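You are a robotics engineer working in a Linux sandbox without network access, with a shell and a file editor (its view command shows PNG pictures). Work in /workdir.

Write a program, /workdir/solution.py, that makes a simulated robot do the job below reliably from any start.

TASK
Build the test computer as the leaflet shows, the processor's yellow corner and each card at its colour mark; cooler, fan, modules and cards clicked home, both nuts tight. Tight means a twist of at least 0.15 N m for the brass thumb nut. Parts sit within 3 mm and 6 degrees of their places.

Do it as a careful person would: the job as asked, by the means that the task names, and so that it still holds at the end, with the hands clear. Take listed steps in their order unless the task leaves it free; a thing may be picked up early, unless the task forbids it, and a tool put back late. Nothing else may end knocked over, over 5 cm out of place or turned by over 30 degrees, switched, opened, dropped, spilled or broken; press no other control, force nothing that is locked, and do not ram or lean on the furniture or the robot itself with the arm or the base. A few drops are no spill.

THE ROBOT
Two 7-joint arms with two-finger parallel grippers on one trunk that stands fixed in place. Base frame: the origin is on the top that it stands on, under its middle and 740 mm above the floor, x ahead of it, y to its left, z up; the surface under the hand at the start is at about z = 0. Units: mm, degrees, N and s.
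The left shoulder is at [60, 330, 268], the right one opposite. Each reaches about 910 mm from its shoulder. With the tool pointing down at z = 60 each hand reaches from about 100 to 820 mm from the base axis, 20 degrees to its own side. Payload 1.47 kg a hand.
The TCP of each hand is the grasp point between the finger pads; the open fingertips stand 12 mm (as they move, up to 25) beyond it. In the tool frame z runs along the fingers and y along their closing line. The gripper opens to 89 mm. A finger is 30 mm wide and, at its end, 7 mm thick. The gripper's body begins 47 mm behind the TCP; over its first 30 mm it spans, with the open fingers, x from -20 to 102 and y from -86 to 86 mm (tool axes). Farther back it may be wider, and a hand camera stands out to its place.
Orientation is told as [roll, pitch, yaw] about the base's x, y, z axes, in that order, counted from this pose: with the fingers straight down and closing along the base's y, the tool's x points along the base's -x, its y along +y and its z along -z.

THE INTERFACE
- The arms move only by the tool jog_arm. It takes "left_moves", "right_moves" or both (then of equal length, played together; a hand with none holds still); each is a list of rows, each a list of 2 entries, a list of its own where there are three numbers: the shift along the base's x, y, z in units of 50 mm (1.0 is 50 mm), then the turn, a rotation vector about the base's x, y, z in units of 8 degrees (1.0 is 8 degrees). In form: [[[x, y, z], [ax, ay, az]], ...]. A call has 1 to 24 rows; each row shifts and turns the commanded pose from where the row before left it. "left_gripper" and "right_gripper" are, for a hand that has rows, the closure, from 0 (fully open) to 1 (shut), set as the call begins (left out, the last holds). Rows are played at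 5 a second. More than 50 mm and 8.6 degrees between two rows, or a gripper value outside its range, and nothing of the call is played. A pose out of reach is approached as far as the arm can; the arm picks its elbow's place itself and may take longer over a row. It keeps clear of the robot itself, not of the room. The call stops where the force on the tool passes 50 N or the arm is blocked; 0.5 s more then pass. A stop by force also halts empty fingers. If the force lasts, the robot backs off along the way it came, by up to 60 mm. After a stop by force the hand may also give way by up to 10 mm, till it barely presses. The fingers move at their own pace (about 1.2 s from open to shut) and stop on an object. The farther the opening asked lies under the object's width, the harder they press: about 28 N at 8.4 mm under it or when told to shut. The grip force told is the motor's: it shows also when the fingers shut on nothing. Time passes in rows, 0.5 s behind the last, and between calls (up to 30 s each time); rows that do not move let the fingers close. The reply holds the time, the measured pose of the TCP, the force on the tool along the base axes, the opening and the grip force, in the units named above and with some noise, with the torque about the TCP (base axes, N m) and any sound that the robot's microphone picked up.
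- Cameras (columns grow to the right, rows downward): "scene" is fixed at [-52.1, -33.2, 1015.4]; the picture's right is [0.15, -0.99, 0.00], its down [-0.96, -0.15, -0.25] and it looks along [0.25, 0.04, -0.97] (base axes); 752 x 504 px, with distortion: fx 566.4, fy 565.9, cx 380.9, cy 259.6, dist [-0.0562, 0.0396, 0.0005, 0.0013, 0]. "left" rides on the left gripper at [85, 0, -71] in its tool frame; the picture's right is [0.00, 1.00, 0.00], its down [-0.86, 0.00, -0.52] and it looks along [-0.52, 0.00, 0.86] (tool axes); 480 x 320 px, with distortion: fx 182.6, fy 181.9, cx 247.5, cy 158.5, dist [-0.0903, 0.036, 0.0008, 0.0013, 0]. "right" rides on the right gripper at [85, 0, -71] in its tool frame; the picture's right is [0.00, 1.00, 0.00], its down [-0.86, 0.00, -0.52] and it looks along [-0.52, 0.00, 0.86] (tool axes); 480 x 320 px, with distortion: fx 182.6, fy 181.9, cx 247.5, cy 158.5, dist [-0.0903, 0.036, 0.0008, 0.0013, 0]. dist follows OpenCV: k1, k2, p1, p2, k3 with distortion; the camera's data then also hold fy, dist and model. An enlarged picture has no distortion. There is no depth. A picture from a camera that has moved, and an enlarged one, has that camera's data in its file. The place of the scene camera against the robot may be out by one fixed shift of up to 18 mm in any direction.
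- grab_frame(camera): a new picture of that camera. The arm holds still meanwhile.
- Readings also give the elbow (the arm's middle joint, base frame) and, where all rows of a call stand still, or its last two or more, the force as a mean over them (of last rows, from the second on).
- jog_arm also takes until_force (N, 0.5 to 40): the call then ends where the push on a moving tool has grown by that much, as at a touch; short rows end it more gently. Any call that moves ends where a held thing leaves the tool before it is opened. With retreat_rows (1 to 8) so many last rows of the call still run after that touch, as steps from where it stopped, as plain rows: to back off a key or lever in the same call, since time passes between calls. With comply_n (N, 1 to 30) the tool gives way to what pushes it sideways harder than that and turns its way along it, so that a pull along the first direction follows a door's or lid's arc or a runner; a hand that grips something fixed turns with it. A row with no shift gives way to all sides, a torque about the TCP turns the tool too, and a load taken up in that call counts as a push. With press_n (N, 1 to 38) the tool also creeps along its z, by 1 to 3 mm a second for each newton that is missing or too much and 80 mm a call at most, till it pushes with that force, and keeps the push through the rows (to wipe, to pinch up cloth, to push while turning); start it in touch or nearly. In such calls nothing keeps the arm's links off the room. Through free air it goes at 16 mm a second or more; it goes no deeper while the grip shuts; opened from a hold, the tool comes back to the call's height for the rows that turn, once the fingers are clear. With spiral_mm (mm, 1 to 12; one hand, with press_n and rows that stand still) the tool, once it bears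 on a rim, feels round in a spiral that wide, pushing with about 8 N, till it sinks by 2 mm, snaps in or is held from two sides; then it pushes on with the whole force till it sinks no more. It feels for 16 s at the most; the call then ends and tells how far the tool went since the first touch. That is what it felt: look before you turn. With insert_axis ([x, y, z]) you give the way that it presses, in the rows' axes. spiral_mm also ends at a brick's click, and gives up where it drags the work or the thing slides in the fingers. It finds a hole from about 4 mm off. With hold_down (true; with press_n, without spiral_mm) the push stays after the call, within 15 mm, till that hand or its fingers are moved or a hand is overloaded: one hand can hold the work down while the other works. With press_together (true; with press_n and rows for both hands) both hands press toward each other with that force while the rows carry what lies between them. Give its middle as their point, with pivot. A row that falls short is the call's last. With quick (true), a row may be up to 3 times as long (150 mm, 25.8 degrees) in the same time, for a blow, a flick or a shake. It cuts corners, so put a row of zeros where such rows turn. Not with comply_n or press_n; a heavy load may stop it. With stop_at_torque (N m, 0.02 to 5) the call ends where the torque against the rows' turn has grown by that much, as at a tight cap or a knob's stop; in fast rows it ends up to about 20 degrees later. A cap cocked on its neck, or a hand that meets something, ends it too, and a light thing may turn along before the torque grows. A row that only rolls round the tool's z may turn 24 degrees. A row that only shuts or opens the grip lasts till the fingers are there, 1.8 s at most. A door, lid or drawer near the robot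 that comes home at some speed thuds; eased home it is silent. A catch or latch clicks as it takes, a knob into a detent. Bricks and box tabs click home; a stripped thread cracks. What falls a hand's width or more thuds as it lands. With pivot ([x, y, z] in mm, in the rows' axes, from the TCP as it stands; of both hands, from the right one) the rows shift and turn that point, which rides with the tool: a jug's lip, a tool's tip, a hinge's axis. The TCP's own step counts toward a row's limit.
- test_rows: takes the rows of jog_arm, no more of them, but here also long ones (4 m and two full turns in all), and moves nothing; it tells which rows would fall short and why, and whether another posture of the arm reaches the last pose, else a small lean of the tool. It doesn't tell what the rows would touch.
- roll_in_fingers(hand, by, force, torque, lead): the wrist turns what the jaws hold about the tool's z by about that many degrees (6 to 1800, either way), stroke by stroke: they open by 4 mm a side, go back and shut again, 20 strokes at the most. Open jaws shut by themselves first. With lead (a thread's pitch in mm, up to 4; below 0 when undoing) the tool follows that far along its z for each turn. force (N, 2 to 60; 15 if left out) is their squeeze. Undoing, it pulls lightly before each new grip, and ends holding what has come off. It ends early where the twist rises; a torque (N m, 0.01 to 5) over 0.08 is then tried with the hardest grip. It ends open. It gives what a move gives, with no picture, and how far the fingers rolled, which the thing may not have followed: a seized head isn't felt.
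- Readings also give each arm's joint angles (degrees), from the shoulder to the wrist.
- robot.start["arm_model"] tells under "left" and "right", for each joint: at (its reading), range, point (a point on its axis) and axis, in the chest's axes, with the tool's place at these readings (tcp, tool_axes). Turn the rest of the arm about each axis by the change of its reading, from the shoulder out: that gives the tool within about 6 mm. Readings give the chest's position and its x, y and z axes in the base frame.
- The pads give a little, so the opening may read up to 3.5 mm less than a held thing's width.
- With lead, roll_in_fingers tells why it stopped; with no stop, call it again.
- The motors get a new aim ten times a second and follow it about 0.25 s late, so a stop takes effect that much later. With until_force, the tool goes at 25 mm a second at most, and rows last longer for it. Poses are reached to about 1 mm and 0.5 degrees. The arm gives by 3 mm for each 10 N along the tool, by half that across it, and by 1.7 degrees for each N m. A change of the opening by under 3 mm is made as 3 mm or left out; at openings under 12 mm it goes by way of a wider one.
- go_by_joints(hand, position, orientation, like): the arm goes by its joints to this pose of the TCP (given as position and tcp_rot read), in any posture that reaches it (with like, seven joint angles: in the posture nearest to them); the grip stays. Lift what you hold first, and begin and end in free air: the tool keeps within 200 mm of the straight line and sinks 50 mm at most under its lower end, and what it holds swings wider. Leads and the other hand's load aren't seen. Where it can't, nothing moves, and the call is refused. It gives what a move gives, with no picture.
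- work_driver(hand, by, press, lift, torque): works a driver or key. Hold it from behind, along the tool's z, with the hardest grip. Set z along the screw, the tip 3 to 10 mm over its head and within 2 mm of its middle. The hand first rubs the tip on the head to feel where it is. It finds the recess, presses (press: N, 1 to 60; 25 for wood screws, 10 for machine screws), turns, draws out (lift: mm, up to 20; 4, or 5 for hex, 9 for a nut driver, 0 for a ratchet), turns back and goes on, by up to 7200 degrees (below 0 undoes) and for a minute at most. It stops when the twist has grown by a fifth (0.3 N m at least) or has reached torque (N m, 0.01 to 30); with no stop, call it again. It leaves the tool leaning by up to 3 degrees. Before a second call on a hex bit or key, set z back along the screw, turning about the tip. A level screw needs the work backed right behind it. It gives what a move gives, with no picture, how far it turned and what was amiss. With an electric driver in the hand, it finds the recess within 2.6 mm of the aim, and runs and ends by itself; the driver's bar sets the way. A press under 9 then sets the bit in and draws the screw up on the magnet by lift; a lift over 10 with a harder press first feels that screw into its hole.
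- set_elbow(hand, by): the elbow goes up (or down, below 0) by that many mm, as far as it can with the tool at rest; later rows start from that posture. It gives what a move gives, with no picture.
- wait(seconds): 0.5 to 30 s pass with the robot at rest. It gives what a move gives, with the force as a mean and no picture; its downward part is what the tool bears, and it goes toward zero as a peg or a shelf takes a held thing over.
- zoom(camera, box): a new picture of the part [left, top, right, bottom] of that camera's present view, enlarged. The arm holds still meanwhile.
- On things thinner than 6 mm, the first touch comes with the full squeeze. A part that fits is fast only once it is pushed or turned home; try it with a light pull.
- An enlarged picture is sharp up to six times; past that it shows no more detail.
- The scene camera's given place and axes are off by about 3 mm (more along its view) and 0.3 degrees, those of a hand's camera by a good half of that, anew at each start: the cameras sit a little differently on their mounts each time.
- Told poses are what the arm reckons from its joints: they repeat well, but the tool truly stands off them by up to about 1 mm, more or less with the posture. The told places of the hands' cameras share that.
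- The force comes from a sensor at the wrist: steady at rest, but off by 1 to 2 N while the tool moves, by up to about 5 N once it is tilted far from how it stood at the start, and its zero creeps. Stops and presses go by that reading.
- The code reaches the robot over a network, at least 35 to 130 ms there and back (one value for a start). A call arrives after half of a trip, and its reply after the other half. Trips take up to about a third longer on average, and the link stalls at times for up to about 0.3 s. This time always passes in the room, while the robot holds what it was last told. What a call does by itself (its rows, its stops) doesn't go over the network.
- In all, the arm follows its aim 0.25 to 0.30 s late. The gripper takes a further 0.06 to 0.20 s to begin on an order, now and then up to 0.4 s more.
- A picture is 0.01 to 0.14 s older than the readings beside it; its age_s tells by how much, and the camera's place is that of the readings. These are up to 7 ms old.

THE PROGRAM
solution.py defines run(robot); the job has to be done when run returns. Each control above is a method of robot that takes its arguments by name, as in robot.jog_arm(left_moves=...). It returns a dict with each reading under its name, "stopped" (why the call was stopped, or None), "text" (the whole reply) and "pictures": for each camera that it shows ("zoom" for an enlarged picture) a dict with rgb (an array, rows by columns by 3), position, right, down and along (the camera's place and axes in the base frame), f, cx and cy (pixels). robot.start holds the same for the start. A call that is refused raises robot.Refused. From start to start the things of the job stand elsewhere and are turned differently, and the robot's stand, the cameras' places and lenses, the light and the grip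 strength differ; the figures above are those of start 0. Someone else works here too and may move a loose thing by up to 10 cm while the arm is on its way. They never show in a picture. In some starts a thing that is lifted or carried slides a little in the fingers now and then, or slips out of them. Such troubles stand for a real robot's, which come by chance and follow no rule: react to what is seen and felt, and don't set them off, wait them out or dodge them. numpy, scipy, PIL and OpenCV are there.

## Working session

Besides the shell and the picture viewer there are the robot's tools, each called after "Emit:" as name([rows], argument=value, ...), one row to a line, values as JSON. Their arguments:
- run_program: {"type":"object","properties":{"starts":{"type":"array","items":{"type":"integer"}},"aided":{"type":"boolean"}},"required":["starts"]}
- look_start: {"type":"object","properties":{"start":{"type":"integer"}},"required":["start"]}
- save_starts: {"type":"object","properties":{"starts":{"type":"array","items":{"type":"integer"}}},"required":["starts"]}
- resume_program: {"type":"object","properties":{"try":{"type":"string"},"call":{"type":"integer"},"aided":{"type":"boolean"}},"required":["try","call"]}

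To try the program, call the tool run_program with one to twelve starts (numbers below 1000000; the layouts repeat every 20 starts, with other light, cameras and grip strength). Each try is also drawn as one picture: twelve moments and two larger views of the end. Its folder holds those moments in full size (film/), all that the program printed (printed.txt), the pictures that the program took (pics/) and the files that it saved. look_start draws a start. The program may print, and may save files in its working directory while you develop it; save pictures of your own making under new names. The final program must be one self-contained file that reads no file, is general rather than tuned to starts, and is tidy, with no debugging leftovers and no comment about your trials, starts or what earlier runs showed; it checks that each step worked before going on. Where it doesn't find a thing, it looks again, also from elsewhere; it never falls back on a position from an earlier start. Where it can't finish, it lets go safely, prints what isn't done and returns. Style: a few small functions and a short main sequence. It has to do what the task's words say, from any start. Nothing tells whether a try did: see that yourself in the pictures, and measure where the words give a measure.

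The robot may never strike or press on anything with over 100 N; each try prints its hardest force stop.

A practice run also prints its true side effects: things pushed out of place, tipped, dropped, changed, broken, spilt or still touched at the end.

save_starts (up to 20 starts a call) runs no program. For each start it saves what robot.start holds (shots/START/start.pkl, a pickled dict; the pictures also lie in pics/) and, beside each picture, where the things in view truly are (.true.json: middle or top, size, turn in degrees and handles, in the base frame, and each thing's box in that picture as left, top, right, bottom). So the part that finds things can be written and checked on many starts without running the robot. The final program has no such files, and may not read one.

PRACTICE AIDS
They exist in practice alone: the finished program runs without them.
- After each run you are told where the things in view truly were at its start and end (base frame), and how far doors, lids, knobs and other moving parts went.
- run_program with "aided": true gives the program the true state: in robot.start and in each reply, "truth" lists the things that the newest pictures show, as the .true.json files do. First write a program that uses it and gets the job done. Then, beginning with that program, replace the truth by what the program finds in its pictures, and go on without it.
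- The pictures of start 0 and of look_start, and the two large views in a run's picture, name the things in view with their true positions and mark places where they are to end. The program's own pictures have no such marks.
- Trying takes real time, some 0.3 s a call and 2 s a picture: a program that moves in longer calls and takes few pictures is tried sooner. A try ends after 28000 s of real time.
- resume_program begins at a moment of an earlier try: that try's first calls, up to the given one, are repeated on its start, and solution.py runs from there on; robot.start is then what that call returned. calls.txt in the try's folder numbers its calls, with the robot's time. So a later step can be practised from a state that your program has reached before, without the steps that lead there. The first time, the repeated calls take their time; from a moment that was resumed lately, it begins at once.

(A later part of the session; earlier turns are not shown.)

```bash
cd /workdir && cat src/e_motion.py src/f_room.py
```

```text
# ---------------------------------------------------------------- moving

CEILING = 128    # nothing on the table but the leaflet reaches this height
OPEN = 89
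TOO_TIGHT = -4   # the least margin that an arm can work with
TABLE = (np.eye(4), box((-300, 900), (-900, 900), (-100, 0))[None])
LOW_AIR = (np.eye(4), box((-300, 900), (-900, 900), (-100, CEILING))[None])
STILL = [[0, 0, 0], [0, 0, 0]]
PAD = frame((0, 0, 17))    # the middle of what the pads hold


def camera_of(picture):
    camera = frame(picture['position'])
    camera[:3, :3] = np.c_[picture['right'], picture['down'], picture['along']]
    return camera


def above(tool, part=None, place=None):
    """The tool's pose, raised till it, and a part at this place in it, hang clear of everything."""
    points = np.r_[hand_skin(18), apply(place, part.shape.skin) if part else np.zeros((0, 3))]
    return raised(tool, max(CEILING + 15 - apply(tool, points)[:, 2].min(), 0))


class Arm:
    def __init__(self, robot, side, room):
        self.robot, self.side, self.room = robot, side, room
        self.chain, self.refused, self.grey = Chain(robot.start, side), [], 128
        self.read(robot.start)
        self.pose[:3, :3] = self.chain.tcp[:3, :3]
        self.aim, self.lens = self.pose, robot.start['pictures'][side]
        self.told_mount = self.mount = inv(self.pose) @ camera_of(self.lens)

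    def read(self, reply):
        self.reply, self.gap = reply, reply[self.side + '_finger_gap']
        heard = ''.join(line for line in reply['text'].splitlines() if line.startswith('heard'))
        self.room.clicks += heard.count('snap') + heard.count('click') - heard.count('pop')
        self.joints = np.array(reply[self.side + '_joint angles'])
        self.force = np.array(reply[self.side + '_contact_force'])
        turn = Rotation.from_euler('xyz', reply[self.side + '_tcp_rot'], degrees=True)
        self.pose = frame(reply[self.side + '_position'], turn.as_rotvec(degrees=True)) @ DOWN

    def call(self, control, **arguments):
        self.read(getattr(self.robot, control)(**arguments))
        return self.reply['stopped']

    def play(self, rows, gap=None, **options):
        if gap is not None:
            options[self.side + '_gripper'] = float(np.clip(1 - gap / OPEN, 0, 1))
        return self.call('jog_arm', **{self.side + '_moves': rows}, **options)

    def jog(self, goal, pace=30, **options):
        """Goes straight to the goal, pace mm to a row; tells why it stopped, if it did."""
        shift, turn = goal[:3, 3] - self.aim[:3, 3], turn_between(self.aim, goal)
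        count = int(np.clip(max(np.linalg.norm(shift) / pace, np.linalg.norm(turn) / 6) + 1, 1, 22))
        stopped = self.play([[list(shift / count / 50), list(turn / count / 8)]] * count + [STILL] * 2, **options)
        self.aim = self.pose if stopped else goal
        return stopped

    def glide(self, goal, pace=30, within=1.2, **options):
        """Goes straight to the goal, and corrects till the hand is within so many mm of it."""
        for _ in range(5):
            if self.jog(goal, pace, **options):
                raise Trouble(f'the {self.side} hand met something')
            miss = np.linalg.norm(self.pose[:3, 3] - goal[:3, 3])
            if miss < within and np.linalg.norm(turn_between(self.pose, goal)) < 0.5:
                return
            self.aim = self.pose
        if miss > within + 1.5:
            raise Trouble(f'the {self.side} hand was held up')

    def touch(self, goal, force=4):
        """Goes slowly toward the goal till something pushes back; tells how far above the goal it ended."""
        self.jog(goal, 2, until_force=force)
        return self.pose[2, 3] - goal[2, 3]

    def yield_through(self, rows, **options):
        """Plays rows in which the hand gives way to what it touches."""
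        stopped = self.play(rows, **options)
        self.aim = self.pose
        return stopped

    def press(self, force, rows, **options):
        """Pushes straight down with this force while so many rows pass. The push stays."""
        self.yield_through([STILL] * rows, press_n=force, insert_axis=[0, 0, -1], **options)

    def feel_round(self):
        """Presses lightly and feels round in a spiral till what the hand holds sinks in."""
        self.press(10, 4, spiral_mm=4)

    def relax(self):
        self.press(1, 6, comply_n=1)

    def twist(self, angle, **options):
        """Turns the hand clockwise with what it grips; tells whether the torque stopped it almost at once."""
        start, count = self.pose, int(angle / 6)
        stopped = self.yield_through([[[0, 0, 0], [0, 0, -angle / count / 8]]] * count, comply_n=1.5, **options)
        return 'torque' in (stopped or '') and np.linalg.norm(turn_between(start, self.pose)) < 20

    def rise(self):
        """Goes straight up, gently at first, till the fingers and what they hold are clear of everything."""
        top = above(self.aim, self.load(), self.load() and self.load().place)
        if top[2, 3] > self.aim[2, 3] + 5:
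            self.jog(backed(self.aim, min(20, top[2, 3] - self.aim[2, 3])), 6)
            self.glide(frame(self.aim[:3, 3] * (1, 1, 0) - top[:3, 3] * (1, 1, 0)) @ top, within=3)

    def grip(self, gap):
        self.play([STILL] * int(4 + abs(gap - self.gap) / 12), gap)

    def bear_down(self, force, floor, rock=0):
        """Pushes down, ever harder up to this force, till a click is heard or the hand is at the floor.

        The hand rocks by so many mm along its x. The push slants toward the shoulder, since the loaded arm bends
        away from it, and gives way to what pushes it sideways. It ends early if the hand skids. The push stays.
        """
        start, unloaded, push = self.pose[:3, 3], self.force, np.zeros(3)
        inward = unit((self.chain.points[0] - start) * (1, 1, 0))
        swing = np.diff(np.sin(np.linspace(0, 2 * np.pi, 9)))[:, None] * rock * unit(self.pose[:3, 0] * (1, 1, 0))
        while push[2] < force and self.pose[2, 3] > floor and self.room.clicks < 1:
            shift = 3 * (0.4 * inward - UP) + 0.35 * push * (1, 1, 0)
            stopped = self.play([[list(row / 50), [0, 0, 0]] for row in shift / 8 + swing] + [STILL] * 2)
            self.aim, push = self.pose if stopped else frame(shift) @ self.aim, self.force - unloaded
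            if stopped or np.linalg.norm((self.pose[:3, 3] - start)[:2]) > 4:
                return

    def ease(self):
        """Takes the strain off the hand where it stands."""
        self.jog(self.pose, 3)

    def load(self):
        return next((thing for thing in self.room.things if thing.base is self), None)

    def margins(self, joints, solids):
        """How much room each posture leaves the arm, in mm beyond what it needs."""
        chain, other = self.chain, self.room.other(self)
        balls, links = chain.balls(joints), (chain.owner > 0) & (chain.owner < 6)
        shunned = chain.owner < (6 if other.load() and not other.load().ready else 7)    # hands may meet to pass a part
        return np.min([chain.own_clearance(balls) - 15, 3 * (chain.slack(joints) - 4),
                       ball_gaps(balls, chain.radii, other.chain.balls(other.joints[None])[:, shunned], chain.radii[shunned]) - 15,
                       (balls[..., 1] - chain.radii).min(1) - self.room.wall,
                       (distance_to(solids, balls[:, links]) - chain.radii[links]).min(1) - 10,
                       *(3 * np.abs(joints - posture)[:, :6].max(1) - 45 for posture in self.refused)], 0)

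    def follow(self, joints, poses):
        """Where these postures end as the hand goes through the poses, and their least margins on the way."""
        margins, solids = np.full(len(joints), 35.), [TABLE, STAND, self.room.leaflet] + self.room.solids()[:1]
        for pose in poses:
            joints, reached = self.chain.solve(pose, joints, 10)
            bent = 2 * (joints[:, [3, 5]] - (35, 15)).min(1)
            forward = ((160, 130) - np.abs(joints[:, [0, 2]])).min(1) / 2
            margins = np.min([margins, self.margins(joints, solids), bent, forward, np.where(reached, 35, -1e3)], 0)
        return joints, margins

    def posture_for(self, poses):
        """The posture at the first pose from which the hand best goes through the others, and its margin."""
        joints = self.chain.postures(poses[-1])
        if not len(joints):
            return None, -1e3
        joints, margins = self.follow(joints, poses[::-1])
        best = (margins - 0.04 * np.abs(joints[:, 2]) - 0.01 * np.abs(joints - self.joints).sum(1)).argmax()
        return joints[best], margins[best]

    def route(self, posture):
        """Postures on the way to this one, between which the joints can turn evenly without touching anything."""
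        load, solids = self.load(), [LOW_AIR, self.room.leaflet]
        points = hand_skin(round(self.gap), 60)
        if load:
            points = np.r_[points, apply(load.place, skin(load.shape.boxes, 60))]

        def room_at(path):
            return np.minimum(self.margins(path, solids), distance_to(solids, placed(self.chain.tools(path), points)).min(1))

        def is_free(start, end):
            room = room_at(np.linspace(start, end, int(np.abs(end - start).max() / 6) + 2))
            return room.min() >= min(room[0] - 2, room[-1] - 2, 8)

        def extended(ways, stop):
            nearest = sorted(ways, key=lambda way: 40 * len(way) + np.abs(way[-1] - stop).max())[:3]
            return next((way + [stop] for way in nearest if is_free(way[-1], stop)), None)

        if is_free(self.joints, posture):
            return [posture]
        trees = [[self.joints]], [[posture]]
        for spread in np.linspace(5, 50, 1000):
            stop = self.joints + (posture - self.joints) * random.uniform(0.2, 0.8) + random.normal(size=7) * spread * 0.6
            stop[[1, 3]] -= spread * random.uniform(0, 0.6)
            if stop[5] > 15 and room_at(stop[None])[0] > 8:
                out, back = ways = [extended(tree, stop) for tree in trees]
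                if out and back:
                    return out[1:] + back[-2::-1]
                for tree, way in zip(trees, ways):
                    tree.extend([way] if way else [])
        raise Trouble(f'the {self.side} arm has no free way')

    def travel(self, posture, goal):
        """Goes through the free air above the work to this posture, which has the hand at the goal."""
        stops, steps = [self.joints] + self.route(posture), []
        for a, b in zip(stops, stops[1:]):
            steps.extend(np.linspace(a, b, int((np.abs(b - a) / (60, 40, 60, 40, 60, 40, 150)).max()) + 2)[1:])
        for like, pose in zip(steps, [*self.chain.tools(np.array(steps))[:-1], goal]):
            angles = Rotation.from_matrix((pose @ DOWN)[:3, :3]).as_euler('xyz', degrees=True)
            try:
                stopped = self.call('go_by_joints', hand=self.side, position=list(pose[:3, 3]), orientation=list(angles),
                                    like=list(like))
            except self.robot.Refused:
                self.refused.append(like)
                raise
            self.aim = self.pose if stopped else pose
            if stopped:
                raise Trouble(f'the {self.side} arm was stopped on its way')

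    def go(self, goal):
        posture, margin = self.posture_for([goal])
        if margin < 0:
            raise Trouble(f'the {self.side} arm cannot get there')
        self.travel(posture, goal)

    def park(self):
        """Goes high over its side of the table, with the shoulder turned as far out of the way as the room allows."""
        place = upright(345, -350 * self.chain.mirror, 500, 180) @ DOWN
        if np.abs(self.aim - place).max() > 1e-6:
            joints, margins = self.follow(self.chain.postures(place), [place])
            self.travel(joints[(10 * np.minimum(margins, 0) - np.abs(joints[:, 0] - 65)).argmax()], place)

    def look(self, point, span):
        """An enlarged picture that shows about span mm to either side of the point."""
        x, y, depth = apply(inv(self.pose @ self.mount), point)
        half = np.clip(self.lens['f'] * span / depth, 27, 159) * np.array([1.5, 1])
        bend = 1 - 0.06 * min((x * x + y * y) / depth ** 2, 1)
        middle = np.array([x, y]) / depth * bend * self.lens['f'] + (self.lens['cx'], self.lens['cy'])
        middle = np.clip(middle, half, (480, 320) - half)
        picture = self.robot.zoom(camera=self.side, box=[*(middle - half), *(middle + half)])['pictures']['zoom']
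        self.pose = camera_of(picture) @ inv(self.told_mount)
        return View(picture, self.pose @ self.mount, [(self.pose, hand_boxes(self.gap))], self.grey)

    def look_round(self, point):
        """A wide view; it also tells which colour the grey table has for this camera."""
        view = self.look(point, 290)
        self.grey = view.grey = np.median(view.rgb, (0, 1))
        return view

    def look_twice(self, point, *spans):
        """For each span, two views of the point from either side of where the hand is."""
        pairs = [[self.aim @ frame((0, aside, 0)) for aside in pair] for pair in ((-25, 25), (-40, 0), (40, 0))]
        views = []
        for pose in max(pairs, key=lambda pair: min(self.follow(self.joints[None], pair)[1][0], 10)):
            self.glide(pose, within=3)
            views.append([self.look(point, span) for span in spans])
        return list(zip(*views))

    def calibrate(self):
        """Finds the camera's true place on the hand from its view of the open fingers."""
        views = [self.look(apply(self.pose, (0, y, 0)), 22) for y in (-47, 47)]
        for view in views:
            view.hand = []
        best = Match(self.pose, 0, 0)
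        for depth in 2, 4, 6, 2:
            match = fit(FINGERS, views, Guess(best.pose, self.pose, (2.5, 2, depth, 0.3, 0.02, 0.3)), [])
            best = match if match.share >= best.share else best
        if best.share < 0.65:
            self.glide(raised(self.aim, 20), within=3)
            raise Trouble(f'the {self.side} fingers are not to be seen')
        self.mount = inv(best.pose) @ self.pose @ self.mount


# ---------------------------------------------------------------- the things of the job

NOWHERE = upright(0, 0, -2000)
STROKE = 120    # how far the wrist turns a nut at a time


class Thing:
    """A thing with its place on what carries it: another thing, a hand, or None for the room."""

    def __init__(self, name, shape, base=None, place=NOWHERE):
        self.name, self.shape, self.base, self.place = name, shape, base, place

    @property
    def pose(self):
        return self.place if self.base is None else self.base.pose @ self.place

    @property
    def middle(self):
        return apply(self.pose, self.shape.middle)

    @property
    def found(self):
        return self.pose[2, 3] > -1000

    def set(self, pose, base):
        self.base, self.place = base, pose if base is None else inv(base.pose) @ pose


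@dataclass
class Kind:
    shape: Shape
    widths: tuple       # along its x, y and z, where the fingers can close on it
    tips: tuple         # heights on the part for the fingertips, the firmest first
    grip_yaws: tuple
    pitch: int          # how far the hand may lean about its closing line
    seat_yaws: tuple    # the turns in which it fits
    entry: float        # from first touching its seat to home
    force: float = 0    # the most that it may take to click home

    def __post_init__(self):
        self.is_board = 0 < self.widths[0] < 4
        self.width = self.widths[0 if self.is_board else 1]
        self.core = -self.widths[2] / 2 * UP if self.is_board else self.shape.middle

    def width_in(self, grip):
        return self.widths[np.abs(grip[:3, 1]).argmax()]

    def is_edgewise(self, grip):
        """Whether the fingers close on the edges of a board."""
        return self.is_board and abs(grip[0, 1]) < 0.7

    def opening_for(self, grip):
        return self.width_in(grip) + (17 if self.shape is CARD and not self.is_edgewise(grip) else 10)

    def grip(self, tips, yaw, pitch=0, aside=0):
        """The tool's pose on the part, with the fingertips at this height."""
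        pads = upright(0, aside, tips + 13 * abs(np.sin(np.radians(pitch))), yaw) @ DOWN @ frame(turn=(0, pitch, 0))
        return pads @ frame((0, 0, -fingertip(self.width)))

    def grips(self):
        """The tool's poses in which the part can be fitted, each after its worth."""
        pitches, asides = range(-self.pitch, self.pitch + 1, 10), (0, -15, 15) if self.is_board else (0,)
        for tips, yaw, pitch, aside in itertools.product(self.tips, self.grip_yaws, pitches, asides):
            yield 80 - 0.5 * abs(pitch) - 20 * self.tips.index(tips) - abs(aside), self.grip(tips, yaw, pitch, aside)


KINDS = {'processor': Kind(PROCESSOR, (45, 45, 4.6), (-2.5, -0.5), (0, 180), 0, (0,), 6),
         'cooler': Kind(COOLER, (52, 52, 0), (3, 12), (0, 180), 20, (0, 180), 9, 30),
         'fan': Kind(FAN, (50, 50, 12), (1.5, 5), (0, 90, 180, 270), 20, (0, 90, 180, 270), 7.5, 30),
         'regulator': Kind(REGULATOR, (1.6, 66, 42), (-13, -9), (90, 270), 30, (0,), 7, 22),
         'memory module': Kind(MEMORY, (3.6, 0, 31), (-22, -17), (90, 270), 40, (-90, 90), 6, 22),
         'card': Kind(CARD, (1.6, 0, 70), (-16, -11), (90, 270), 30, (0,), 9, 22),
         'clamp bar': Kind(BAR, (0, 14, 8), (1,), (0, 180), 20, (0, 180), 19.5),
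         'nut': Kind(NUT, (24, 24, 15), (1, 5.5), range(0, 360, 30), 0, range(0, 360, 30), 12)}


class Part(Thing):
    def __init__(self, kind, seat, holder=None, home=NOWHERE):
        super().__init__(kind, KINDS[kind].shape, holder, home)
        self.kind, self.seat, self.done, self.home = KINDS[kind], seat, False, Thing(kind, self.shape, holder, home)
        self.last_seen, self.missed_at = None, []
        self.ready, self.failed = False, []    # whether it can be fitted as it is held; grips that came to nothing

    @property
    def foot(self):
        return upright(0, 0, self.shape.skin[:, 2].min() + 3)

    @property
    def bed(self):
        return apply(self.pose, self.shape.hull)[:, 2].min()

    @property
    def gripped_pose(self):
        """Its pose once the fingers have shut on it: a board that leans in its slot stands up."""
        foot, rights = self.pose @ self.foot, self.kind.is_board and tilt_of(self.pose) < 7
        return upright(*foot[:3, 3], yaw_of(foot)) @ inv(self.foot) if rights else self.pose

    def steadiness(self, pose):
        """How likely it is to stay in this pose, from 0 to 1: a board does not stand on its edge, save in its slot."""
        if not self.kind.is_board:
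            return 1 if tilt_of(pose) < 25 or self.shape is NUT else 0.85
        at_home = np.linalg.norm(apply(pose, self.shape.middle) - self.home.middle) < 8
        return 1 if at_home else np.interp(abs(pose[2, 0]), (0.2, 0.4, 1), (0.5, 0.85, 1))

    def lose(self):
        self.last_seen = self.middle if self.found else self.last_seen
        self.set(NOWHERE, None)


class Room:
    def __init__(self, robot):
        self.robot, self.chassis = robot, Thing('chassis', CHASSIS)
        chips, cards = self.holders = Thing('chip holder', CHIP_HOLDER), Thing('card holder', CARD_HOLDER)
        self.parts = [
            Part('processor', (*SOCKET, 24), chips, upright(-60, -10, 20)),
            Part('cooler', (*SOCKET, 28.5), chips, upright(-45, 62, 21)),
            Part('fan', (*SOCKET, 58.3), chips, upright(12, -10, 14)),
            Part('regulator', (*REGULATOR_SLOT, 59), chips, upright(70, 58, 54)),
            *(Part('memory module', (*slot, 48), chips, upright(-35, y, 43.3, -90))
              for slot, y in zip(MEMORY_SLOTS, (-66, -98))),
            *(Part('card', seat, cards, upright(x, -8.5, 84.3)) for seat, x in zip(CARD_SEATS[::-1], (15, -30, -75))),
            Part('clamp bar', (*np.mean(STUDS, 0), 98.2), cards, upright(70, -3, 19, 90)),
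            *(Part('nut', (*stud, 106)) for stud in STUDS)]
        self.things = [self.chassis, *self.holders, *self.parts]
        self.clicks = 0    # catches that have taken since the last part was done, less those that have let go
        self.wall = -505   # the wall on the right stands beyond this y, and beyond all that is on the table
        self.arms = [Arm(robot, side, self) for side in ('right', 'left')]
        self.marks, self.before = {}, {}    # the card seat for each colour; each hand's wide view before this part
        self.put_leaflet(420, 0)

    def put_leaflet(self, front, yaw):
        self.leaflet = upright(front, 0, 0, yaw) @ frame(turn=(0, 26, 0)), box((0, 200), (-330, 420), (0, 300))[None]

    def other(self, arm):
        return self.arms[arm is self.arms[0]]

    def solids(self, *without):
        return [(thing.pose, thing.shape.boxes) for thing in self.things if thing.found and thing not in without]

    def obstacles(self, *without):
        return self.solids(*without) + COLUMNS + [STAND, self.leaflet]

    def hand_room(self, tool, gap, part):
        """How far a hand that has come down to this pose keeps from everything but the part."""
        solids = near(self.solids(part) + [TABLE, STAND, self.leaflet], tool[:3, 3], 200)
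        roughly = distance_to(solids, apply(tool, hand_skin(gap))).min()
        if roughly < -2:
            return roughly
        way = [backed(tool, distance) for distance in (0, 15, 30, 50, 80)]
        points = np.concatenate([apply(pose, hand_skin(gap, 12)) for pose in way[:3:2]])
        others = np.concatenate([apply(thing.pose, thing.shape.skin) for thing in self.things if thing is not part])
        others = others[(np.linalg.norm(others - tool[:3, 3], axis=1) < 170) & (others[:, 2] > points[:, 2].min() - 8)]
        hands = [(pose, hand_boxes(gap)) for pose in way]
        return min(distance_to(solids, points).min(), distance_to(hands, others).min(initial=99))


def approach(room, arm, part, pose, grip, turns=()):
    """How much room the arm has to hold the part at this pose, and to turn it so; and the posture to come from."""
    tool = pose @ grip
    way = [above(backed(tool, 50), part, inv(grip)), backed(tool, 50), tool]
    space = 5 + 10 * room.hand_room(tool, part.kind.width_in(grip) + 10, part)
    if space < 2 * TOO_TIGHT:
        return space, None
    posture, margin = arm.posture_for(way + [pose @ upright(0, 0, 0, turn) @ grip for turn in turns])
    return min(margin, space), posture


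def best_seat(room, arm, part, grip):
    """The room that the arm has at the seat, the posture to come from, and the part's pose on the chassis."""
    best = -1e4, None, None
    for yaw in part.kind.seat_yaws:
        seat, turns = upright(*part.seat, yaw), (-STROKE / 2, -STROKE) if part.shape is NUT else ()
        margin, posture = approach(room, arm, part, room.chassis.pose @ seat, grip, turns)
        best = max(best, (margin, posture, seat), key=by_worth)
        if margin > 30:
            break
    return best
```

```bash
cd /workdir && cat src/g_finding.py
```

```text
# ---------------------------------------------------------------- finding the things

MAP = np.dstack(np.mgrid[0:620:4, -600:600:4]).astype(float)    # places on the table
GREEN, BLUE = (100, 175, 0.15), (185, 230, 0.15)                # from and to which hue, and the least saturation
PAINTS = {PROCESSOR: (245, 350, 0.06), REGULATOR: (20, 65, 0.25), MEMORY: GREEN, NUT: (20, 65, 0.25)}
BOARD_TURNS = [np.outer(range(-40, 41, 20), (0, 1, 0)), 180 * np.eye(3)] * 2    # a board looks much alike after these
LIKELY, CLEAR = 0.1, 0.35                                       # how surely a loose part is recognised


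def measure(room, thing, views, doubt, pivot=None):
    """Corrects the thing's pose from the views; tells how surely it was there, or 0."""
    pivot = frame(thing.middle) if pivot is None else pivot
    match = fit(thing.shape, views, Guess(thing.pose, pivot, doubt), room.solids(thing))
    if match.share > SURE:
        thing.set(match.pose, thing.base)
    return match.share * (match.share > SURE)


def measure_waiting(room, part, views, doubt):
    """Measures a part that waits to be picked; a board may lean either way in its slot."""
    if part.base in room.arms:
        return measure(room, part, views, (doubt, 1, 1, 0.5, doubt + 1, 2 * doubt), part.pose @ frame(part.kind.core))
    if part.kind.is_board and part.base:
        return measure(room, part, views, (doubt / 1.5, doubt / 1.5, 0.3, 0.2, 3, doubt / 3), part.pose @ part.foot)
    askew = 2 if len(views) > 1 and not part.base else 0.3
    return measure(room, part, views, (doubt, doubt, askew, askew / 2, askew / 2, doubt))


def overlook(room):
    """Parks the arms and takes a wide view from each."""
    for thing in room.chassis, *room.holders:
        if thing.found:
            thing.place = upright(*thing.place[:2, 3], 0, yaw_of(thing.place))
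    for arm in sorted(room.arms, key=lambda arm: arm.pose[1, 3] * arm.chain.mirror):
        arm.park()
    return {arm: arm.look_round((300, -170 * arm.chain.mirror, 0)) for arm in room.arms}


def nearest_first(room, point):
    return sorted(room.arms, key=lambda arm: np.linalg.norm(arm.pose[:3, 3] - point))


def balanced(view):
    """The view's picture without its colour cast."""
    return (view.rgb * 128 / view.grey).astype(np.float32)


def has_hue(rgb, hues):
    hue, saturation, _ = cv2.split(cv2.cvtColor(rgb, cv2.COLOR_RGB2HSV))
    return (hues[0] < hue) & (hue < hues[1]) & (saturation > hues[2])


def mapped(view, picture, height):
    """A picture of the view laid out on the map, as if all that it shows were at this height."""
    spots = view.project(np.dstack([MAP, np.full(MAP.shape[:2], height)])).astype(np.float32)
    return cv2.remap(picture.astype(np.float32), spots, None, cv2.INTER_LINEAR)


def rectangles(views, hues, plate, count):
    """Poses in which a plate, given as a box, best covers what has these hues."""
    mask = np.max([mapped(view, has_hue(balanced(view), hues), plate[2] + plate[5]) for view in views], 0)
    around, scores = np.dstack(np.mgrid[-180:181:4, -180:181:4]), []
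    for yaw in range(0, 180, 3):
        out = (np.abs(around @ upright(0, 0, 0, yaw)[:2, :2]) - plate[3:5]).max(2)
        scores.append(cv2.filter2D(mask, -1, 2. * (out < 0) - (out < 12), borderType=cv2.BORDER_CONSTANT))
    scores = np.array(scores)
    for _ in range(count):
        turn, *cell = np.unravel_index(scores.argmax(), scores.shape)
        scores[:, np.linalg.norm(MAP - MAP[*cell], axis=2) < 170] = 0
        for quarter in range(4):
            yield upright(*MAP[*cell], 0, 3 * turn + 90 * quarter) @ frame(-plate[:3] * (1, 1, 0))


def locate(room, thing, wide):
    """Finds the chassis or a holder, where it was or else by its colour."""
    def check(arm):
        view = arm.look(thing.pose[:3, 3], 170)
        seen = measure(room, thing, [view], (3, 3, 3, 0.1, 0.1, 1.5))
        thing.place = upright(*view.ground(view.project(thing.pose[:3, 3]), 0), yaw_of(thing.pose))
        return seen

    if thing.found and check(nearest_first(room, thing.middle)[0]):
        return
    loaded = Shape(thing.shape.boxes, [thing.shape.edges] + [
        turned(part.shape.edges[::3], part.place) for part in room.parts if part.base is thing])
    plate = (GREEN, CHASSIS.boxes[1], 1) if thing is room.chassis else (BLUE, thing.shape.boxes[0], 2)
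    matches = [fit(loaded, [wide[nearest_first(room, pose[:3, 3])[0]]], Guess(pose, pose, (6, 6, 3, 0.1, 0.1, 3)), [])
               for pose in rectangles(wide.values(), *plate)]
    thing.place = max(matches, key=lambda match: match.share).pose
    if not any(map(check, nearest_first(room, thing.middle))):
        thing.place = NOWHERE
        raise Trouble(f'the {thing.name} is not to be seen')


def sharp(view):
    """Where the view has clear edges."""
    smooth = np.log(cv2.GaussianBlur(balanced(view), (0, 0), 0.8) + 20)
    return cv2.morphologyEx(smooth, cv2.MORPH_GRADIENT, np.ones((3, 3))).max(2) > 0.2


def locate_leaflet(room, wide):
    """Takes the nearest long edge across the far side of the table for the leaflet's foot."""
    edges = np.max([mapped(view, sharp(view) & ~view.cover(room.solids(), 6), 0) for view in wide.values()], 0)
    points, lines = MAP[(edges > 0.3) & (MAP[..., 0] > 360)], [(600, 0, 0)]
    for yaw in range(-10, 11):
        counts = np.bincount((points @ (1, np.tan(np.radians(yaw))) // 4).astype(int))
        lines += [(4 * k, yaw, counts[k]) for k in np.flatnonzero(counts > 45)[:3]]
    nearest = min(lines)[0]
    room.put_leaflet(*max((line for line in lines if line[0] < nearest + 30), key=lambda line: line[2] - line[0] / 2)[:2])


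def main_colour(views, points, solids):
    """Which of red, green and blue (0, 1 or 2) the points show most."""
    colours = np.concatenate([view.colours(points[view.shows(points, solids)]) for view in views])
    if len(colours) < 3:
        raise Trouble('a colour is not to be seen')
    return np.median(colours - colours.mean(1, keepdims=True), 0).argmax()


def read_marks(room):
    middles = [apply(room.chassis.pose, (*mark.mean(0), 15.5)) for mark in MARKS]
    views = [arm.look(middles[1], 150) for arm in room.arms]
    for view in views:
        seen = fit(CHASSIS, [view], Guess(room.chassis.pose, room.chassis.pose, (3, 3, 0.3, 0.1, 0.1, 0.5)), [])
        view.move(room.chassis.pose @ inv(seen.pose))
    spread = np.c_[np.r_[circle(0, 0, 2), circle(0, 0, 4)], np.zeros(24)]
    marks = {main_colour(views, middle + spread, room.solids()): seat for middle, seat in zip(middles, CARD_SEATS)}
    if len(marks) < 3:
        raise Trouble('the colour marks cannot be told apart')
    room.marks = marks


def changes(view, before):
    """Where the view differs from an earlier one from about the same place."""
    spots = np.dstack(np.meshgrid(*map(np.arange, view.rgb.shape[1::-1])))
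    source = before.project(view.ground(spots, 15)).astype(np.float32)
    now, then = (np.log(cv2.GaussianBlur(rgb, (0, 0), 0.7) + 30) for rgb in (
        balanced(view), cv2.remap(balanced(before), source, None, cv2.INTER_LINEAR, borderMode=cv2.BORDER_REPLICATE)))
    return np.maximum(now - cv2.dilate(then, np.ones((3, 3))), cv2.erode(then, np.ones((3, 3))) - now).max(2) > 0.15


def unexplained(room, view, before):
    """Where the view shows something that is not accounted for."""
    colours = cv2.GaussianBlur(balanced(view), (0, 0), 1)
    odd = (sharp(view) | has_hue(colours, (70, 350, 0.12))) & ~view.cover(room.obstacles(), 3)
    for holder in room.holders:
        bare = view.cover([(holder.pose, holder.shape.boxes[:1])], -3) & ~view.cover(room.solids(holder), 5)
        odd |= bare & ~has_hue(colours, BLUE)
    if before:
        odd |= changes(view, before)
    filled = cv2.morphologyEx(odd.astype(np.uint8), cv2.MORPH_CLOSE, np.ones((5, 5)))
    return cv2.morphologyEx(filled, cv2.MORPH_OPEN, np.ones((5, 5)))


def suspects(room, view, before):
    """The places and radii of the things in the view that are not accounted for."""
    blobs = cv2.dilate(unexplained(room, view, before), np.ones((7, 7)))
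    for contour in cv2.findContours(blobs, cv2.RETR_EXTERNAL, cv2.CHAIN_APPROX_SIMPLE)[0]:
        middle, radius = cv2.minEnclosingCircle(view.ground(contour[:, 0], 15)[:, :2].astype(np.float32))
        if 0 < middle[0] < 640 and abs(middle[1]) < 620:
            yield np.r_[middle, 15], radius - 6


def likeness(view, shape, pose):
    """How well what lies within the outline stands out and has the thing's own colour or grain, from 0 to 1."""
    def share(mask):
        return (mask & inside).sum() / max(inside.sum(), 1)

    inside, distinct = view.cover([(pose, shape.boxes)], -1), contrast(view, shape, pose)
    if shape is COOLER:
        distinct = max(distinct, share(sharp(view)))
    return distinct ** 2 * (min(share(has_hue(balanced(view), PAINTS[shape])) / 0.3, 1) if shape in PAINTS else 1)


def recognise(room, part, views, place, reach=1):
    """How surely the part lies near the place, in any way, from 0 to 1; and its likeliest pose."""
    shape, solids, slack, eye = part.shape, room.solids(part), 1 + part.shape.radius / 15, views[0].eye
    twins = [other.middle for other in room.parts if other.shape is shape and other is not part]

    def refit(pose, views):
        pivot = frame(apply(pose, shape.middle) - eye) @ views[0].camera
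        pose, share, least = fit(shape, views, Guess(pose, pivot, (slack, slack, 6, 7, 7, 7)), solids)
        sight = unit(apply(pose, shape.middle) - eye)
        alone = all(np.linalg.norm(np.cross(twin - eye, sight)) > 9 for twin in twins)
        looks = (share + least) / 2 * np.mean([likeness(view, shape, pose) for view in views])
        sunk = -distance_to(solids + [TABLE], apply(pose, shape.skin)).min() * (len(views) > 1)
        return alone * part.steadiness(pose) * np.interp(sunk, (4, 11), (1, 0.4)) * looks, pose

    columns = np.c_[circle(*place[:2], 0.6 * shape.radius), np.zeros(12)] + np.arange(8, 30)[:, None, None] * UP
    bed = part.bed if part.found else 8 + np.median((distance_to(solids, columns) < 2).sum(0))
    poses = likely_poses(shape, views[0], place, reach * (5 + 7 * slack), bed)
    poses = [pose for _, pose in sorted((refit(pose, views[:1]) for pose in poses), key=by_worth)[-8:]]
    best = max((refit(pose, views) for pose in poses + [part.pose] * int(part.found)), key=by_worth)
    for turns in BOARD_TURNS if part.kind.is_board else ():
        poses = [best[1] @ frame(part.kind.core, turn) @ frame(-part.kind.core) for turn in turns]
        best = max(best, *(refit(pose, views) for pose in poses), key=by_worth)
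    return best


def put_at_rest(room, part, pose, view, doubt=12):
    """Takes this for the loose part's pose: on what lies under it, and the right way round of those that look alike."""
    middle = apply(pose, part.shape.middle)
    if part.shape is BAR and tilt_of(pose) > 90:
        pose = pose @ frame((0, 0, 8), (180, 0, 0))
    if part.shape is REGULATOR and wrong_face(pose, view):
        pose = pose @ upright(0, 0, 0, 180)
    if tilt_of(pose) < 7:
        pose = upright(*middle, yaw_of(pose)) @ frame(-part.shape.middle)
    points, away = apply(pose, part.shape.hull), unit(middle - view.eye)
    steps, solids = np.linspace(-doubt, doubt, 97), near(room.solids(part) + [TABLE], middle, part.shape.radius + 15)
    gaps = np.array([distance_to(solids, points + step * away).min() for step in steps])
    part.set(frame(steps[(np.abs(gaps) + 0.1 * np.abs(steps)).argmin()] * away) @ pose, None)
    if part.shape is NUT:
        part.place = part.pose @ upright(0, 0, 0, np.degrees(np.arctan2(pose[2, 1], pose[2, 0])))
    if part.shape is PROCESSOR and tilt_of(pose) < 60:
        part.place = part.pose @ upright(0, 0, 0, 90 * yellow_corner(part, view))


def wrong_face(pose, view):
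    """Whether the regulator clearly shows its bare back where this pose has its row of components, or the reverse."""
    row, bare = (view.colours(apply(pose, np.linspace((0, -28, z), (0, 28, z))))[:, 0] for z in (-26, -7))
    facing_eye = unit(apply(inv(pose), view.eye))[0]
    return abs(facing_eye) > 0.5 and (facing_eye < 0) != (np.mean(row < 0.7 * bare) > 0.2)


def yellow_corner(part, view):
    """By how many quarter turns the processor's yellow corner is off the one where it is taken to be."""
    patch = np.c_[circle(-17.3, -17.3, 1.2), np.full(12, 2.6)]
    corners = [view.colours(apply(part.pose @ upright(0, 0, 0, 90 * k), patch)) for k in range(4)]
    return np.argmax([np.median(colours[:, 1] - colours[:, 2]) for colours in corners])


def search_from(room, part, wide, before):
    """Looks closer at what these wide views show, the likeliest first; tells whether the part is there."""
    last = room.holders[0].middle if part.last_seen is None else part.last_seen
    places = [] if part.last_seen is None else [(200, 1, nearest_first(room, last)[0], np.r_[last[:2], 20])]
    for arm, view in wide.items():
        for place, radius in suspects(room, view, before.get(arm)):
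            size = np.exp(-abs(np.log(max(radius, 1) / part.shape.radius)))
            far = np.linalg.norm(place - last) / 2 + np.linalg.norm(place - view.eye)
            if size > 0.35:
                places.append((far - 400 * size, min(1.5 * size, 1), arm, place))
    best = LIKELY, None, None
    for _, size, arm, place in sorted(places, key=by_worth)[:10]:
        view = arm.look(place, max(85, part.shape.radius + 25))
        worth, pose = recognise(room, part, [view], place)
        in_vain = sum(np.linalg.norm(apply(pose, part.shape.middle) - old) < 25 for old in part.missed_at)
        best = max(best, (worth * size * 0.6 ** in_vain, pose, view), key=by_worth)
        if best[0] > CLEAR:
            break
    if best[2]:
        put_at_rest(room, part, *best[1:])
    if best[0] > CLEAR:
        room.wall = min(room.wall, part.middle[1] - 35)
    return part.found


def search_elsewhere(room, part):
    """Looks for the part from other places than where the arms are parked."""
    for arm, (x, y) in itertools.product(room.arms, ((300, 0), (380, -200), (380, 200), (480, -60))):
        try:
            arm.go(upright(x, y * arm.chain.mirror, 420, 180) @ DOWN)
        except Trouble:
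            continue
        found = search_from(room, part, {arm: arm.look_round(arm.pose[:3, 3] * (0.85, 1, 0))}, {})
        arm.park()
        if found:
            return
    raise Trouble('it is not to be seen')


def survey(room):
    """Finds the chassis, the holders, the leaflet and the parts that wait to be fitted."""
    for arm in room.arms:
        if arm.mount is arm.told_mount and arm.gap > OPEN - 1:
            arm.calibrate()
    wide = overlook(room)
    for thing in room.chassis, *room.holders:
        locate(room, thing, wide)
    locate_leaflet(room, wide)
    if not room.marks:
        read_marks(room)
    waiting = [part for part in room.parts if part.base not in (room.chassis, *room.arms)]
    for part in waiting:
        if not part.found or not any(is_there(room, arm, part) for arm in nearest_first(room, part.middle)):
            part.lose()
    for part in sorted(waiting, key=lambda part: (part.shape is NUT, part.shape is COOLER)):
        if not part.found:
            search_from(room, part, wide, room.before)


def is_there(room, arm, part):
    view = arm.look(part.middle, max(85, part.shape.radius + 25))
    if not measure_waiting(room, part, [view], 3):
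        return False
    if part.shape is PROCESSOR and yellow_corner(part, view):
        put_at_rest(room, part, part.pose, view)
    return True


def inspect(room, part):
    """Finds out from close by just how a loose part lies."""
    def choices():
        points, solids = apply(part.pose, random.choice(part.shape.skin, 60)), room.obstacles(part)
        for arm, yaw, back in itertools.product(room.arms, range(0, 360, 45), (30, -40, 120)):
            hover = upright(*part.middle[:2], 175 + part.shape.radius, yaw) @ DOWN @ frame((back, 0, 0))
            posture, margin = arm.posture_for([hover])
            hidden = hidden_by(solids, (hover @ arm.mount)[:3, 3], points + 2 * UP).mean()
            yield margin - abs(back - 30) / 8 - 30 * hidden + random.uniform(0, 8), arm, hover, posture

    worth, arm, hover, posture = max(choices(), key=by_worth)
    if worth < -40:
        raise Trouble('it is out of reach')
    arm.travel(posture, hover)
    arm.grip(OPEN)
    views, = arm.look_twice(part.middle, part.shape.radius + 40)
    worth, pose = recognise(room, part, views, part.middle)
    if worth < CLEAR:    # it may have rolled or toppled
        worth, pose = max((worth, pose), recognise(room, part, views, part.middle, 2.3), key=by_worth)
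    if worth < LIKELY:
        part.missed_at.append(part.middle)
        raise Trouble('it is not where it was')
    put_at_rest(room, part, pose, views[0], 4)
```

```bash
cd /workdir && cat src/h_taking.py
```

```text
# ---------------------------------------------------------------- taking the parts

LEANS = range(-30, 76, 5)    # about the closing line; above 0 the hand's camera is on the upper side


def holds(arm, width):
    return max(0.87 * width - 2, 0.7) < arm.gap < width + 3


def leaning(heading, roll, lean):
    """A tool's turn from the bearing and slope of its closing line, and its lean about that line."""
    return frame(turn=(0, 0, heading - 90)) @ frame(turn=(roll, 0, 0)) @ DOWN @ frame(turn=(0, lean, 0))


def pinches(part):
    """Grips across any side of a loose part. The deep, central ones from which it can be righted are worth most."""
    kind, pose, bed, radius = part.kind, part.pose, part.bed, part.shape.radius
    for axis in random.choice(np.flatnonzero(kind.widths), 6000):
        spin = upright(0, 0, 0, random.uniform(0, 360) if part.shape is NUT else 0)
        line, width = (pose @ spin)[:3, axis] * random.choice((-1, 1)), kind.widths[axis]
        askew, lean, tip = random.choice((0, random.uniform(-22, 22))), random.uniform(-32, 65), fingertip(width)
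        roll = np.degrees(np.arcsin(line[2].clip(-1, 1))) + askew
        if abs(roll) > 45:
            continue
        tool = frame(apply(pose, kind.core)) @ leaning(np.degrees(np.arctan2(line[1], line[0])), roll, lean)
        tool = tool @ frame((random.normal() * (0.35 * radius + 3), 0, 15 - tip))
        tool = backed(tool, max(bed + 1.5 - lowest(tool, width + 5), 0) + max(random.normal() * 0.4 * radius, 0))
        x, y, z = apply(inv(tool) @ pose, part.shape.hull).T
        between, pressed = y[(np.abs(x) < 17) & (z < tip + 1)], y[(np.abs(x) < 12) & (z < tip - 2)]
        if len(pressed) and np.ptp(pressed) > 0.8 * width and np.ptp(between) < width + 5 and z.min() > -44:
            grip = inv(pose) @ tool @ frame((0, (between.min() + between.max()) / 2, 0))
            x, _, z = apply(inv(grip), part.shape.middle)
            pitch, sideways = np.degrees([np.arctan2(grip[2, 0], -grip[2, 2]), np.arcsin(grip[2, 1].clip(-1, 1))])
            left = 0 if kind.is_board else max(LEANS[0] - pitch, pitch - 55, abs(sideways))
            worth = 3 * min(tip - z, 12) - abs(x) + 1.5 * x * grip[2, 0] - left - 0.1 * abs(pitch) * (not kind.is_board)
            yield worth - 0.2 * abs(lean) - abs(askew) - 0.5 * abs(roll), grip


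def edge_grips(part):
    """Grips on a lying board that leave the other hand room: from end to end, or across it to one side.

    A level hand gets its tips down beside the board; one that is at the board's slant needs room under it.
    """
    kind, far = part.kind, min(38, part.shape.boxes[0, 4] - 11)
    places = [(2, aside, abs(aside) / 2) for aside in {-far, -22, 22, far}] + [(1, 0, 30)] * bool(kind.widths[1])
    for (axis, aside, worth), line, lean in itertools.product(places, (-1, 1), (0, -15, 15)):
        x, y, z = line * part.pose[:3, axis]
        width, slant = kind.widths[axis], np.degrees(np.arcsin(np.clip(z, -1, 1)))
        for roll, depth in (0, width / 2 * abs(z)), (slant, 4):
            tips = frame(apply(part.pose, kind.core + (0, aside, 0))) @ leaning(np.degrees(np.arctan2(y, x)), roll, lean)
            if abs(slant) < 44:
                tool = tips @ frame((0, 0, depth + 4 * bool(lean) - fingertip(width)))
                yield worth - abs(lean) - abs(slant - roll) - abs(roll) / 3, inv(part.pose) @ tool


def grips_beside(part, held):
    """The grips for fitting a board that keep clear of a hand that holds it so."""
    hand, fingers = [(held, hand_boxes(part.kind.width_in(held)))], hand_skin(20, 8)
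    return [(worth, grip) for worth, grip in part.kind.grips() if distance_to(hand, apply(grip, fingers)).min() > 3]


def room_onward(room, arm, part, grip):
    """The room at the seat for this grip, or for the other hand if the part has to be passed to it."""
    if not part.kind.is_edgewise(grip):
        return best_seat(room, arm, part, grip)[0]
    return 25 * any(best_seat(room, room.other(arm), part, second)[0] > 0 for _, second in grips_beside(part, grip))


def best_grip(room, part, grips, arms, for_seat=True):
    """The arm, grip and first posture that leave most room at the part, and at its seat if it is to go there."""
    best, pose = (-1e3, None), part.gripped_pose
    for worth, grip in sorted(grips, key=by_worth, reverse=True):
        if worth < best[0]:
            break
        shut = 5 + 10 * room.hand_room(pose @ grip, part.kind.width_in(grip) + 2, part)
        for arm in arms:
            failures = sum(arm is other and alike(pose @ grip, tool) for other, tool in part.failed)
            most = worth - 0.02 * abs(pose[1, 3] - arm.chain.points[0, 1]) - 12 * failures
            needed = max(25 + best[0] - most, TOO_TIGHT)
            if needed < min(25, shut):
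                margin, posture = approach(room, arm, part, pose, grip)
                if for_seat and margin > needed:
                    margin = min(margin, room_onward(room, arm, part, grip))
                if margin > needed:
                    best = most + min(margin, shut, 25) - 25, (arm, grip, posture)
    return best[1]


def reach_for(room, part, arm, grip, posture):
    """Closes in on the part, looking again at each stage, till the fingers are round it."""
    def tool():
        pads = part.gripped_pose @ grip @ PAD
        plumb = deeper and tilt_of(pads @ DOWN) < 5
        return (upright(*pads[:3, 3], yaw_of(pads @ DOWN)) @ DOWN if plumb else pads) @ inv(PAD)

    views, seen, deeper = [], 0, 8 * part.kind.is_edgewise(grip)    # down till they touch beside a lying board
    note('pick', arm.side, 'tilt', tilt_of(part.pose), 'tool tilt', tilt_of(tool() @ DOWN), 'mid', apply(inv(grip), part.shape.middle)) #DEV
    arm.travel(posture, above(backed(tool(), 50), part, inv(grip)))
    arm.grip(part.kind.opening_for(grip))
    clear = min(apply(part.pose, part.shape.skin)[:, 2].max() + 12 - lowest(tool(), arm.gap), 50)
    for span, doubt in (40, 3), (5, 1):
        views.append(arm.look(part.middle, part.shape.span + span))
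        before, seen = seen, measure_waiting(room, part, views, doubt)
        if seen <= 0.6 * before:
            raise Trouble('it is not where it was')
        arm.glide(backed(tool(), clear), until_force=8)
    arm.glide(backed(tool(), 3 + deeper / 2), within=0.7, until_force=6)
    if arm.touch(backed(tool(), -deeper)) > 2.5 + deeper:
        raise Trouble('the fingers met something')
    if deeper:
        note('edge', (inv(tool()) @ arm.pose)[:3, 3], arm.force) #DEV
        arm.jog(backed(arm.pose, fingertip(part.kind.width_in(grip)) - fingertip(arm.gap) - 2))


def pick(room, part, arm, grip, posture):
    part.failed.append((arm, part.gripped_pose @ grip))
    reach_for(room, part, arm, grip, posture)
    arm.grip(0)
    place = frame((inv(arm.pose) @ part.gripped_pose @ grip)[:3, 3] * (1, 0, 1)) @ inv(grip)
    if part.kind.is_edgewise(grip) and arm.gap < 6:    # it may have tipped up between the pads
        place = inv(part.kind.grip(-part.kind.widths[2], -90 * np.sign(grip[1, 0]), aside=grip[1, 3]))
    if not holds(arm, part.kind.width_in(inv(place))):
        if part.base in room.holders:
            part.set(part.pose, None)
        raise Trouble('the fingers missed it')
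    part.failed.pop()
    part.base, part.place = arm, place


def free_spots(room, part):
    """Places on the table with much room round them and in easy reach of both hands, each after its worth."""
    spots = MAP[35:115:5, 50:251:5].reshape(-1, 2) @ np.eye(2, 3) + 5 * UP
    free = distance_to(room.obstacles(part), spots) - part.shape.radius
    away = np.linalg.norm(spots[:, None, :2] - [arm.chain.points[0, :2] for arm in room.arms], axis=2)
    worth = np.minimum(free, 70) - 0.3 * np.maximum(np.abs(away - 480) - 170, 0).sum(1) - 1e3 * (free < 15)
    for _ in range(8):
        best = worth.argmax()
        yield worth[best], spots[best] * (1, 1, 0)
        worth[np.linalg.norm(spots - spots[best], axis=1) < 50] -= 100


def lay_down(room, arm, part):
    """Sets the held part on a free place of the table: a board as flat as the hand can, any other as upright."""
    def choices():
        spots = list(free_spots(room, part))
        for lean, roll in itertools.product(LEANS, (0, -40, 40)):
            tool = leaning(90, roll, lean)
            pose = tool @ part.place
            bottom = apply(pose, part.shape.hull)[:, 2].min()
            drop = max(bottom + 1.5 - lowest(tool, arm.gap), 0)
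            tilt = np.degrees(np.arccos(min(abs(pose[2, 0]), 1))) if part.kind.is_board else tilt_of(pose)
            tool = frame(-apply(pose, part.shape.middle) * (1, 1, 0) + (drop - bottom) * UP) @ tool
            for (worth, spot), yaw in itertools.product(spots, range(0, 360, 30)):
                yield worth / 3 - tilt - drop - 0.1 * abs(lean) - 0.4 * abs(roll), upright(*spot, yaw) @ tool

    for _, tool in sorted(choices(), key=by_worth, reverse=True):
        margin, posture = approach(room, arm, part, tool @ part.place, inv(part.place))
        if margin > 12:
            break
    else:
        raise Trouble('there is no room to set it down')
    note('lay', tool[:3, 3], 'tool tilt', tilt_of(tool @ DOWN), 'part tilt', tilt_of(tool @ part.place), 'margin', margin) #DEV
    arm.travel(posture, above(backed(tool, 50), part, part.place))
    if not arm.jog(backed(tool, 25), until_force=6):
        arm.touch(backed(tool, -3), 2.5)
    part.set(part.pose, None)
    arm.grip(arm.gap + 12)
    arm.rise()


def hand_over(room, giver, part):
    """Passes a board that is held by its edges to the other hand, which takes its faces; else lays it down."""
    held, mirror = inv(part.place), giver.chain.mirror
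    slant = frame(turn=(-45 * mirror, 0, 0)) @ upright(0, 0, 0, 90 * mirror * np.sign(held[0, 2]))
    meetings = [upright(340, 0, 290, yaw) @ slant @ held for yaw in (0, -15, 15, -30, 30)]
    margin, meeting = max(((min(giver.posture_for([tool])[1], 20), tool) for tool in meetings), key=by_worth)
    if margin > 0:
        giver.go(meeting)
    choice = margin > 0 and best_grip(room, part, grips_beside(part, held), [room.other(giver)])
    if not choice:
        return lay_down(room, giver, part)
    try:
        pick(room, part, *choice)
        part.ready = True
    except Trouble as trouble:
        print(f'{part.name}: {trouble}')
    idle = room.other(part.base)
    idle.grip(idle.gap + 14)
    idle.jog(idle.aim @ frame((0, 0, -110)), 15)
    idle.park()
    if not part.ready:
        lay_down(room, giver, part)


def pushes(room, part):
    """Pushes that take a loose part toward where there is more room: worth, the tool's pose, and the shift."""
    solids, radius, bed = near(room.obstacles(part) + [TABLE], part.middle, 200), part.shape.radius, part.bed
    points, middle = apply(part.pose, part.shape.skin), part.middle
    funnel = np.concatenate([np.c_[circle(*middle[:2], 0.7 * radius + 8 + height / 2), np.full(12, bed + height)]
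                             for height in (4, 25, 50, 80)])
    for heading in range(0, 360, 15):
        lane = upright(*middle[:2], 0, heading)
        shifts, (x, y, z) = np.arange(0, 51, 5)[:, None] * lane[:3, 0], apply(inv(lane), points).T
        sunk = (distance_to(solids, points + 2.5 * UP + shifts[:, None]) < 0).sum(1)
        shifts = shifts[:np.argmax(np.r_[sunk > sunk[0] + 1, True]) + 1]
        worths = np.minimum(distance_to(solids, funnel + shifts[:, None]), 20).mean(1) + np.arange(len(shifts)) / 4
        worths -= np.linalg.norm(middle + shifts - (330, 0, 0), axis=1) / 20
        for _ in range(60):
            tool = leaning(random.uniform(0, 360), *random.normal(size=2) * (12, 15))
            aside, height = random.normal() * 0.3 * radius, bed + max(0.5, random.uniform(-0.3, 0.8) * (z.max() - bed))
            tool[1:3, 3] = aside - fingertip(0) * tool[1, 2], height - lowest(tool, 0)
            hand, met = apply(tool, hand_skin(0, 30)), (np.abs(y - aside) < 20) & (z > height + 0.5)
            if (met & (np.abs(y - aside) < 8)).any():
                tool[0, 3] = x[met].min() - 2.5 - hand[hand[:, 2] < z.max() + 5, 0].max()
                free = distance_to(solids, apply(lane @ tool, hand_skin(0)) + shifts[:, None]).min(1) > 0
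                steps = np.argmin(np.r_[free, False]) - 1
                if steps > 1:
                    yield worths[steps] - abs(aside) / 10 - tilt_of(tool @ DOWN) / 20, lane @ tool, shifts[steps]


def push(room, part, choices):
    """Makes the best of these pushes for which an arm has room, with its shut fingertips."""
    def untried_worth(choice):
        return choice[0] - 2 * sum(alike(choice[1], tool) for _, tool in part.failed)

    for (_, tool, shift), arm in itertools.product(sorted(choices, key=untried_worth, reverse=True), room.arms):
        way = [above(tool), tool, frame(shift / 2) @ tool, frame(shift) @ tool]
        if all(room.hand_room(pose, 0, part) > 0 for pose in way[1:]):
            posture, margin = arm.posture_for(way)
            if margin > 5:
                break
    else:
        raise Trouble('no hand can get at it')
    note('push', arm.side, shift, 'tool tilt', tilt_of(tool @ DOWN), 'z', lowest(tool, 0) - part.bed) #DEV
    part.failed.append((arm, tool))
    arm.travel(posture, way[0])
    arm.grip(0)
    arm.glide(raised(tool, 10), until_force=6)
    arm.touch(raised(tool, -1.5), 2.5)
    start = arm.pose
    arm.jog(frame(shift) @ arm.aim, 3, until_force=5)
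    arm.jog(frame(-2 * unit(shift)) @ arm.aim)
    part.set(frame((arm.pose - start)[:3, 3] * (1, 1, 0)) @ part.pose, part.base)
    note('pushed', (arm.pose - start)[:3, 3]) #DEV
    arm.rise()


def is_stuck(room, part):
    """Whether a loose part has something over it, or has withstood the last two tries."""
    way = apply(part.pose, part.shape.skin) + np.arange(25, 100, 3)[:, None, None] * UP
    in_slot = part.kind.is_board and tilt_of(part.pose) < 7
    return not in_slot and (len(part.failed) % 3 == 2 or distance_to(room.solids(part), way).min() < -2.5)


def fetch(room, part):
    """Picks the part up, if possible in a grip in which it can be fitted; failing that, pushes it elsewhere."""
    if not part.found:
        search_elsewhere(room, part)
    if part.base is None:
        inspect(room, part)
    wide, is_board = overlook(room), part.kind.is_board
    room.before = room.before or wide
    if part.base is None and is_stuck(room, part):
        return push(room, part, pushes(room, part))
    choice = tilt_of(part.pose) < (60 if is_board else 30) and best_grip(room, part, part.kind.grips(), room.arms)
    part.ready = bool(choice)
    choice = choice or is_board and best_grip(room, part, edge_grips(part), room.arms)
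    choice = choice or best_grip(room, part, pinches(part), room.arms, for_seat=False)
    if not choice:
        return push(room, part, pushes(room, part) if part.base is None else [])
    pick(room, part, *choice)
    part.base.rise()
    if not holds(part.base, part.kind.width_in(inv(part.place))):
        raise Trouble('it slipped out')


def take(room, part):
    """Gets the part into a hand, in a grip in which it can be fitted; first rights, moves or passes it if need be."""
    for _ in range(9):
        if part.base not in room.arms:
            fetch(room, part)
        elif part.ready:
            return
        elif part.kind.is_edgewise(inv(part.place)):
            hand_over(room, part.base, part)
        else:
            lay_down(room, part.base, part)
    raise Trouble('it cannot be got into a good grip')
```

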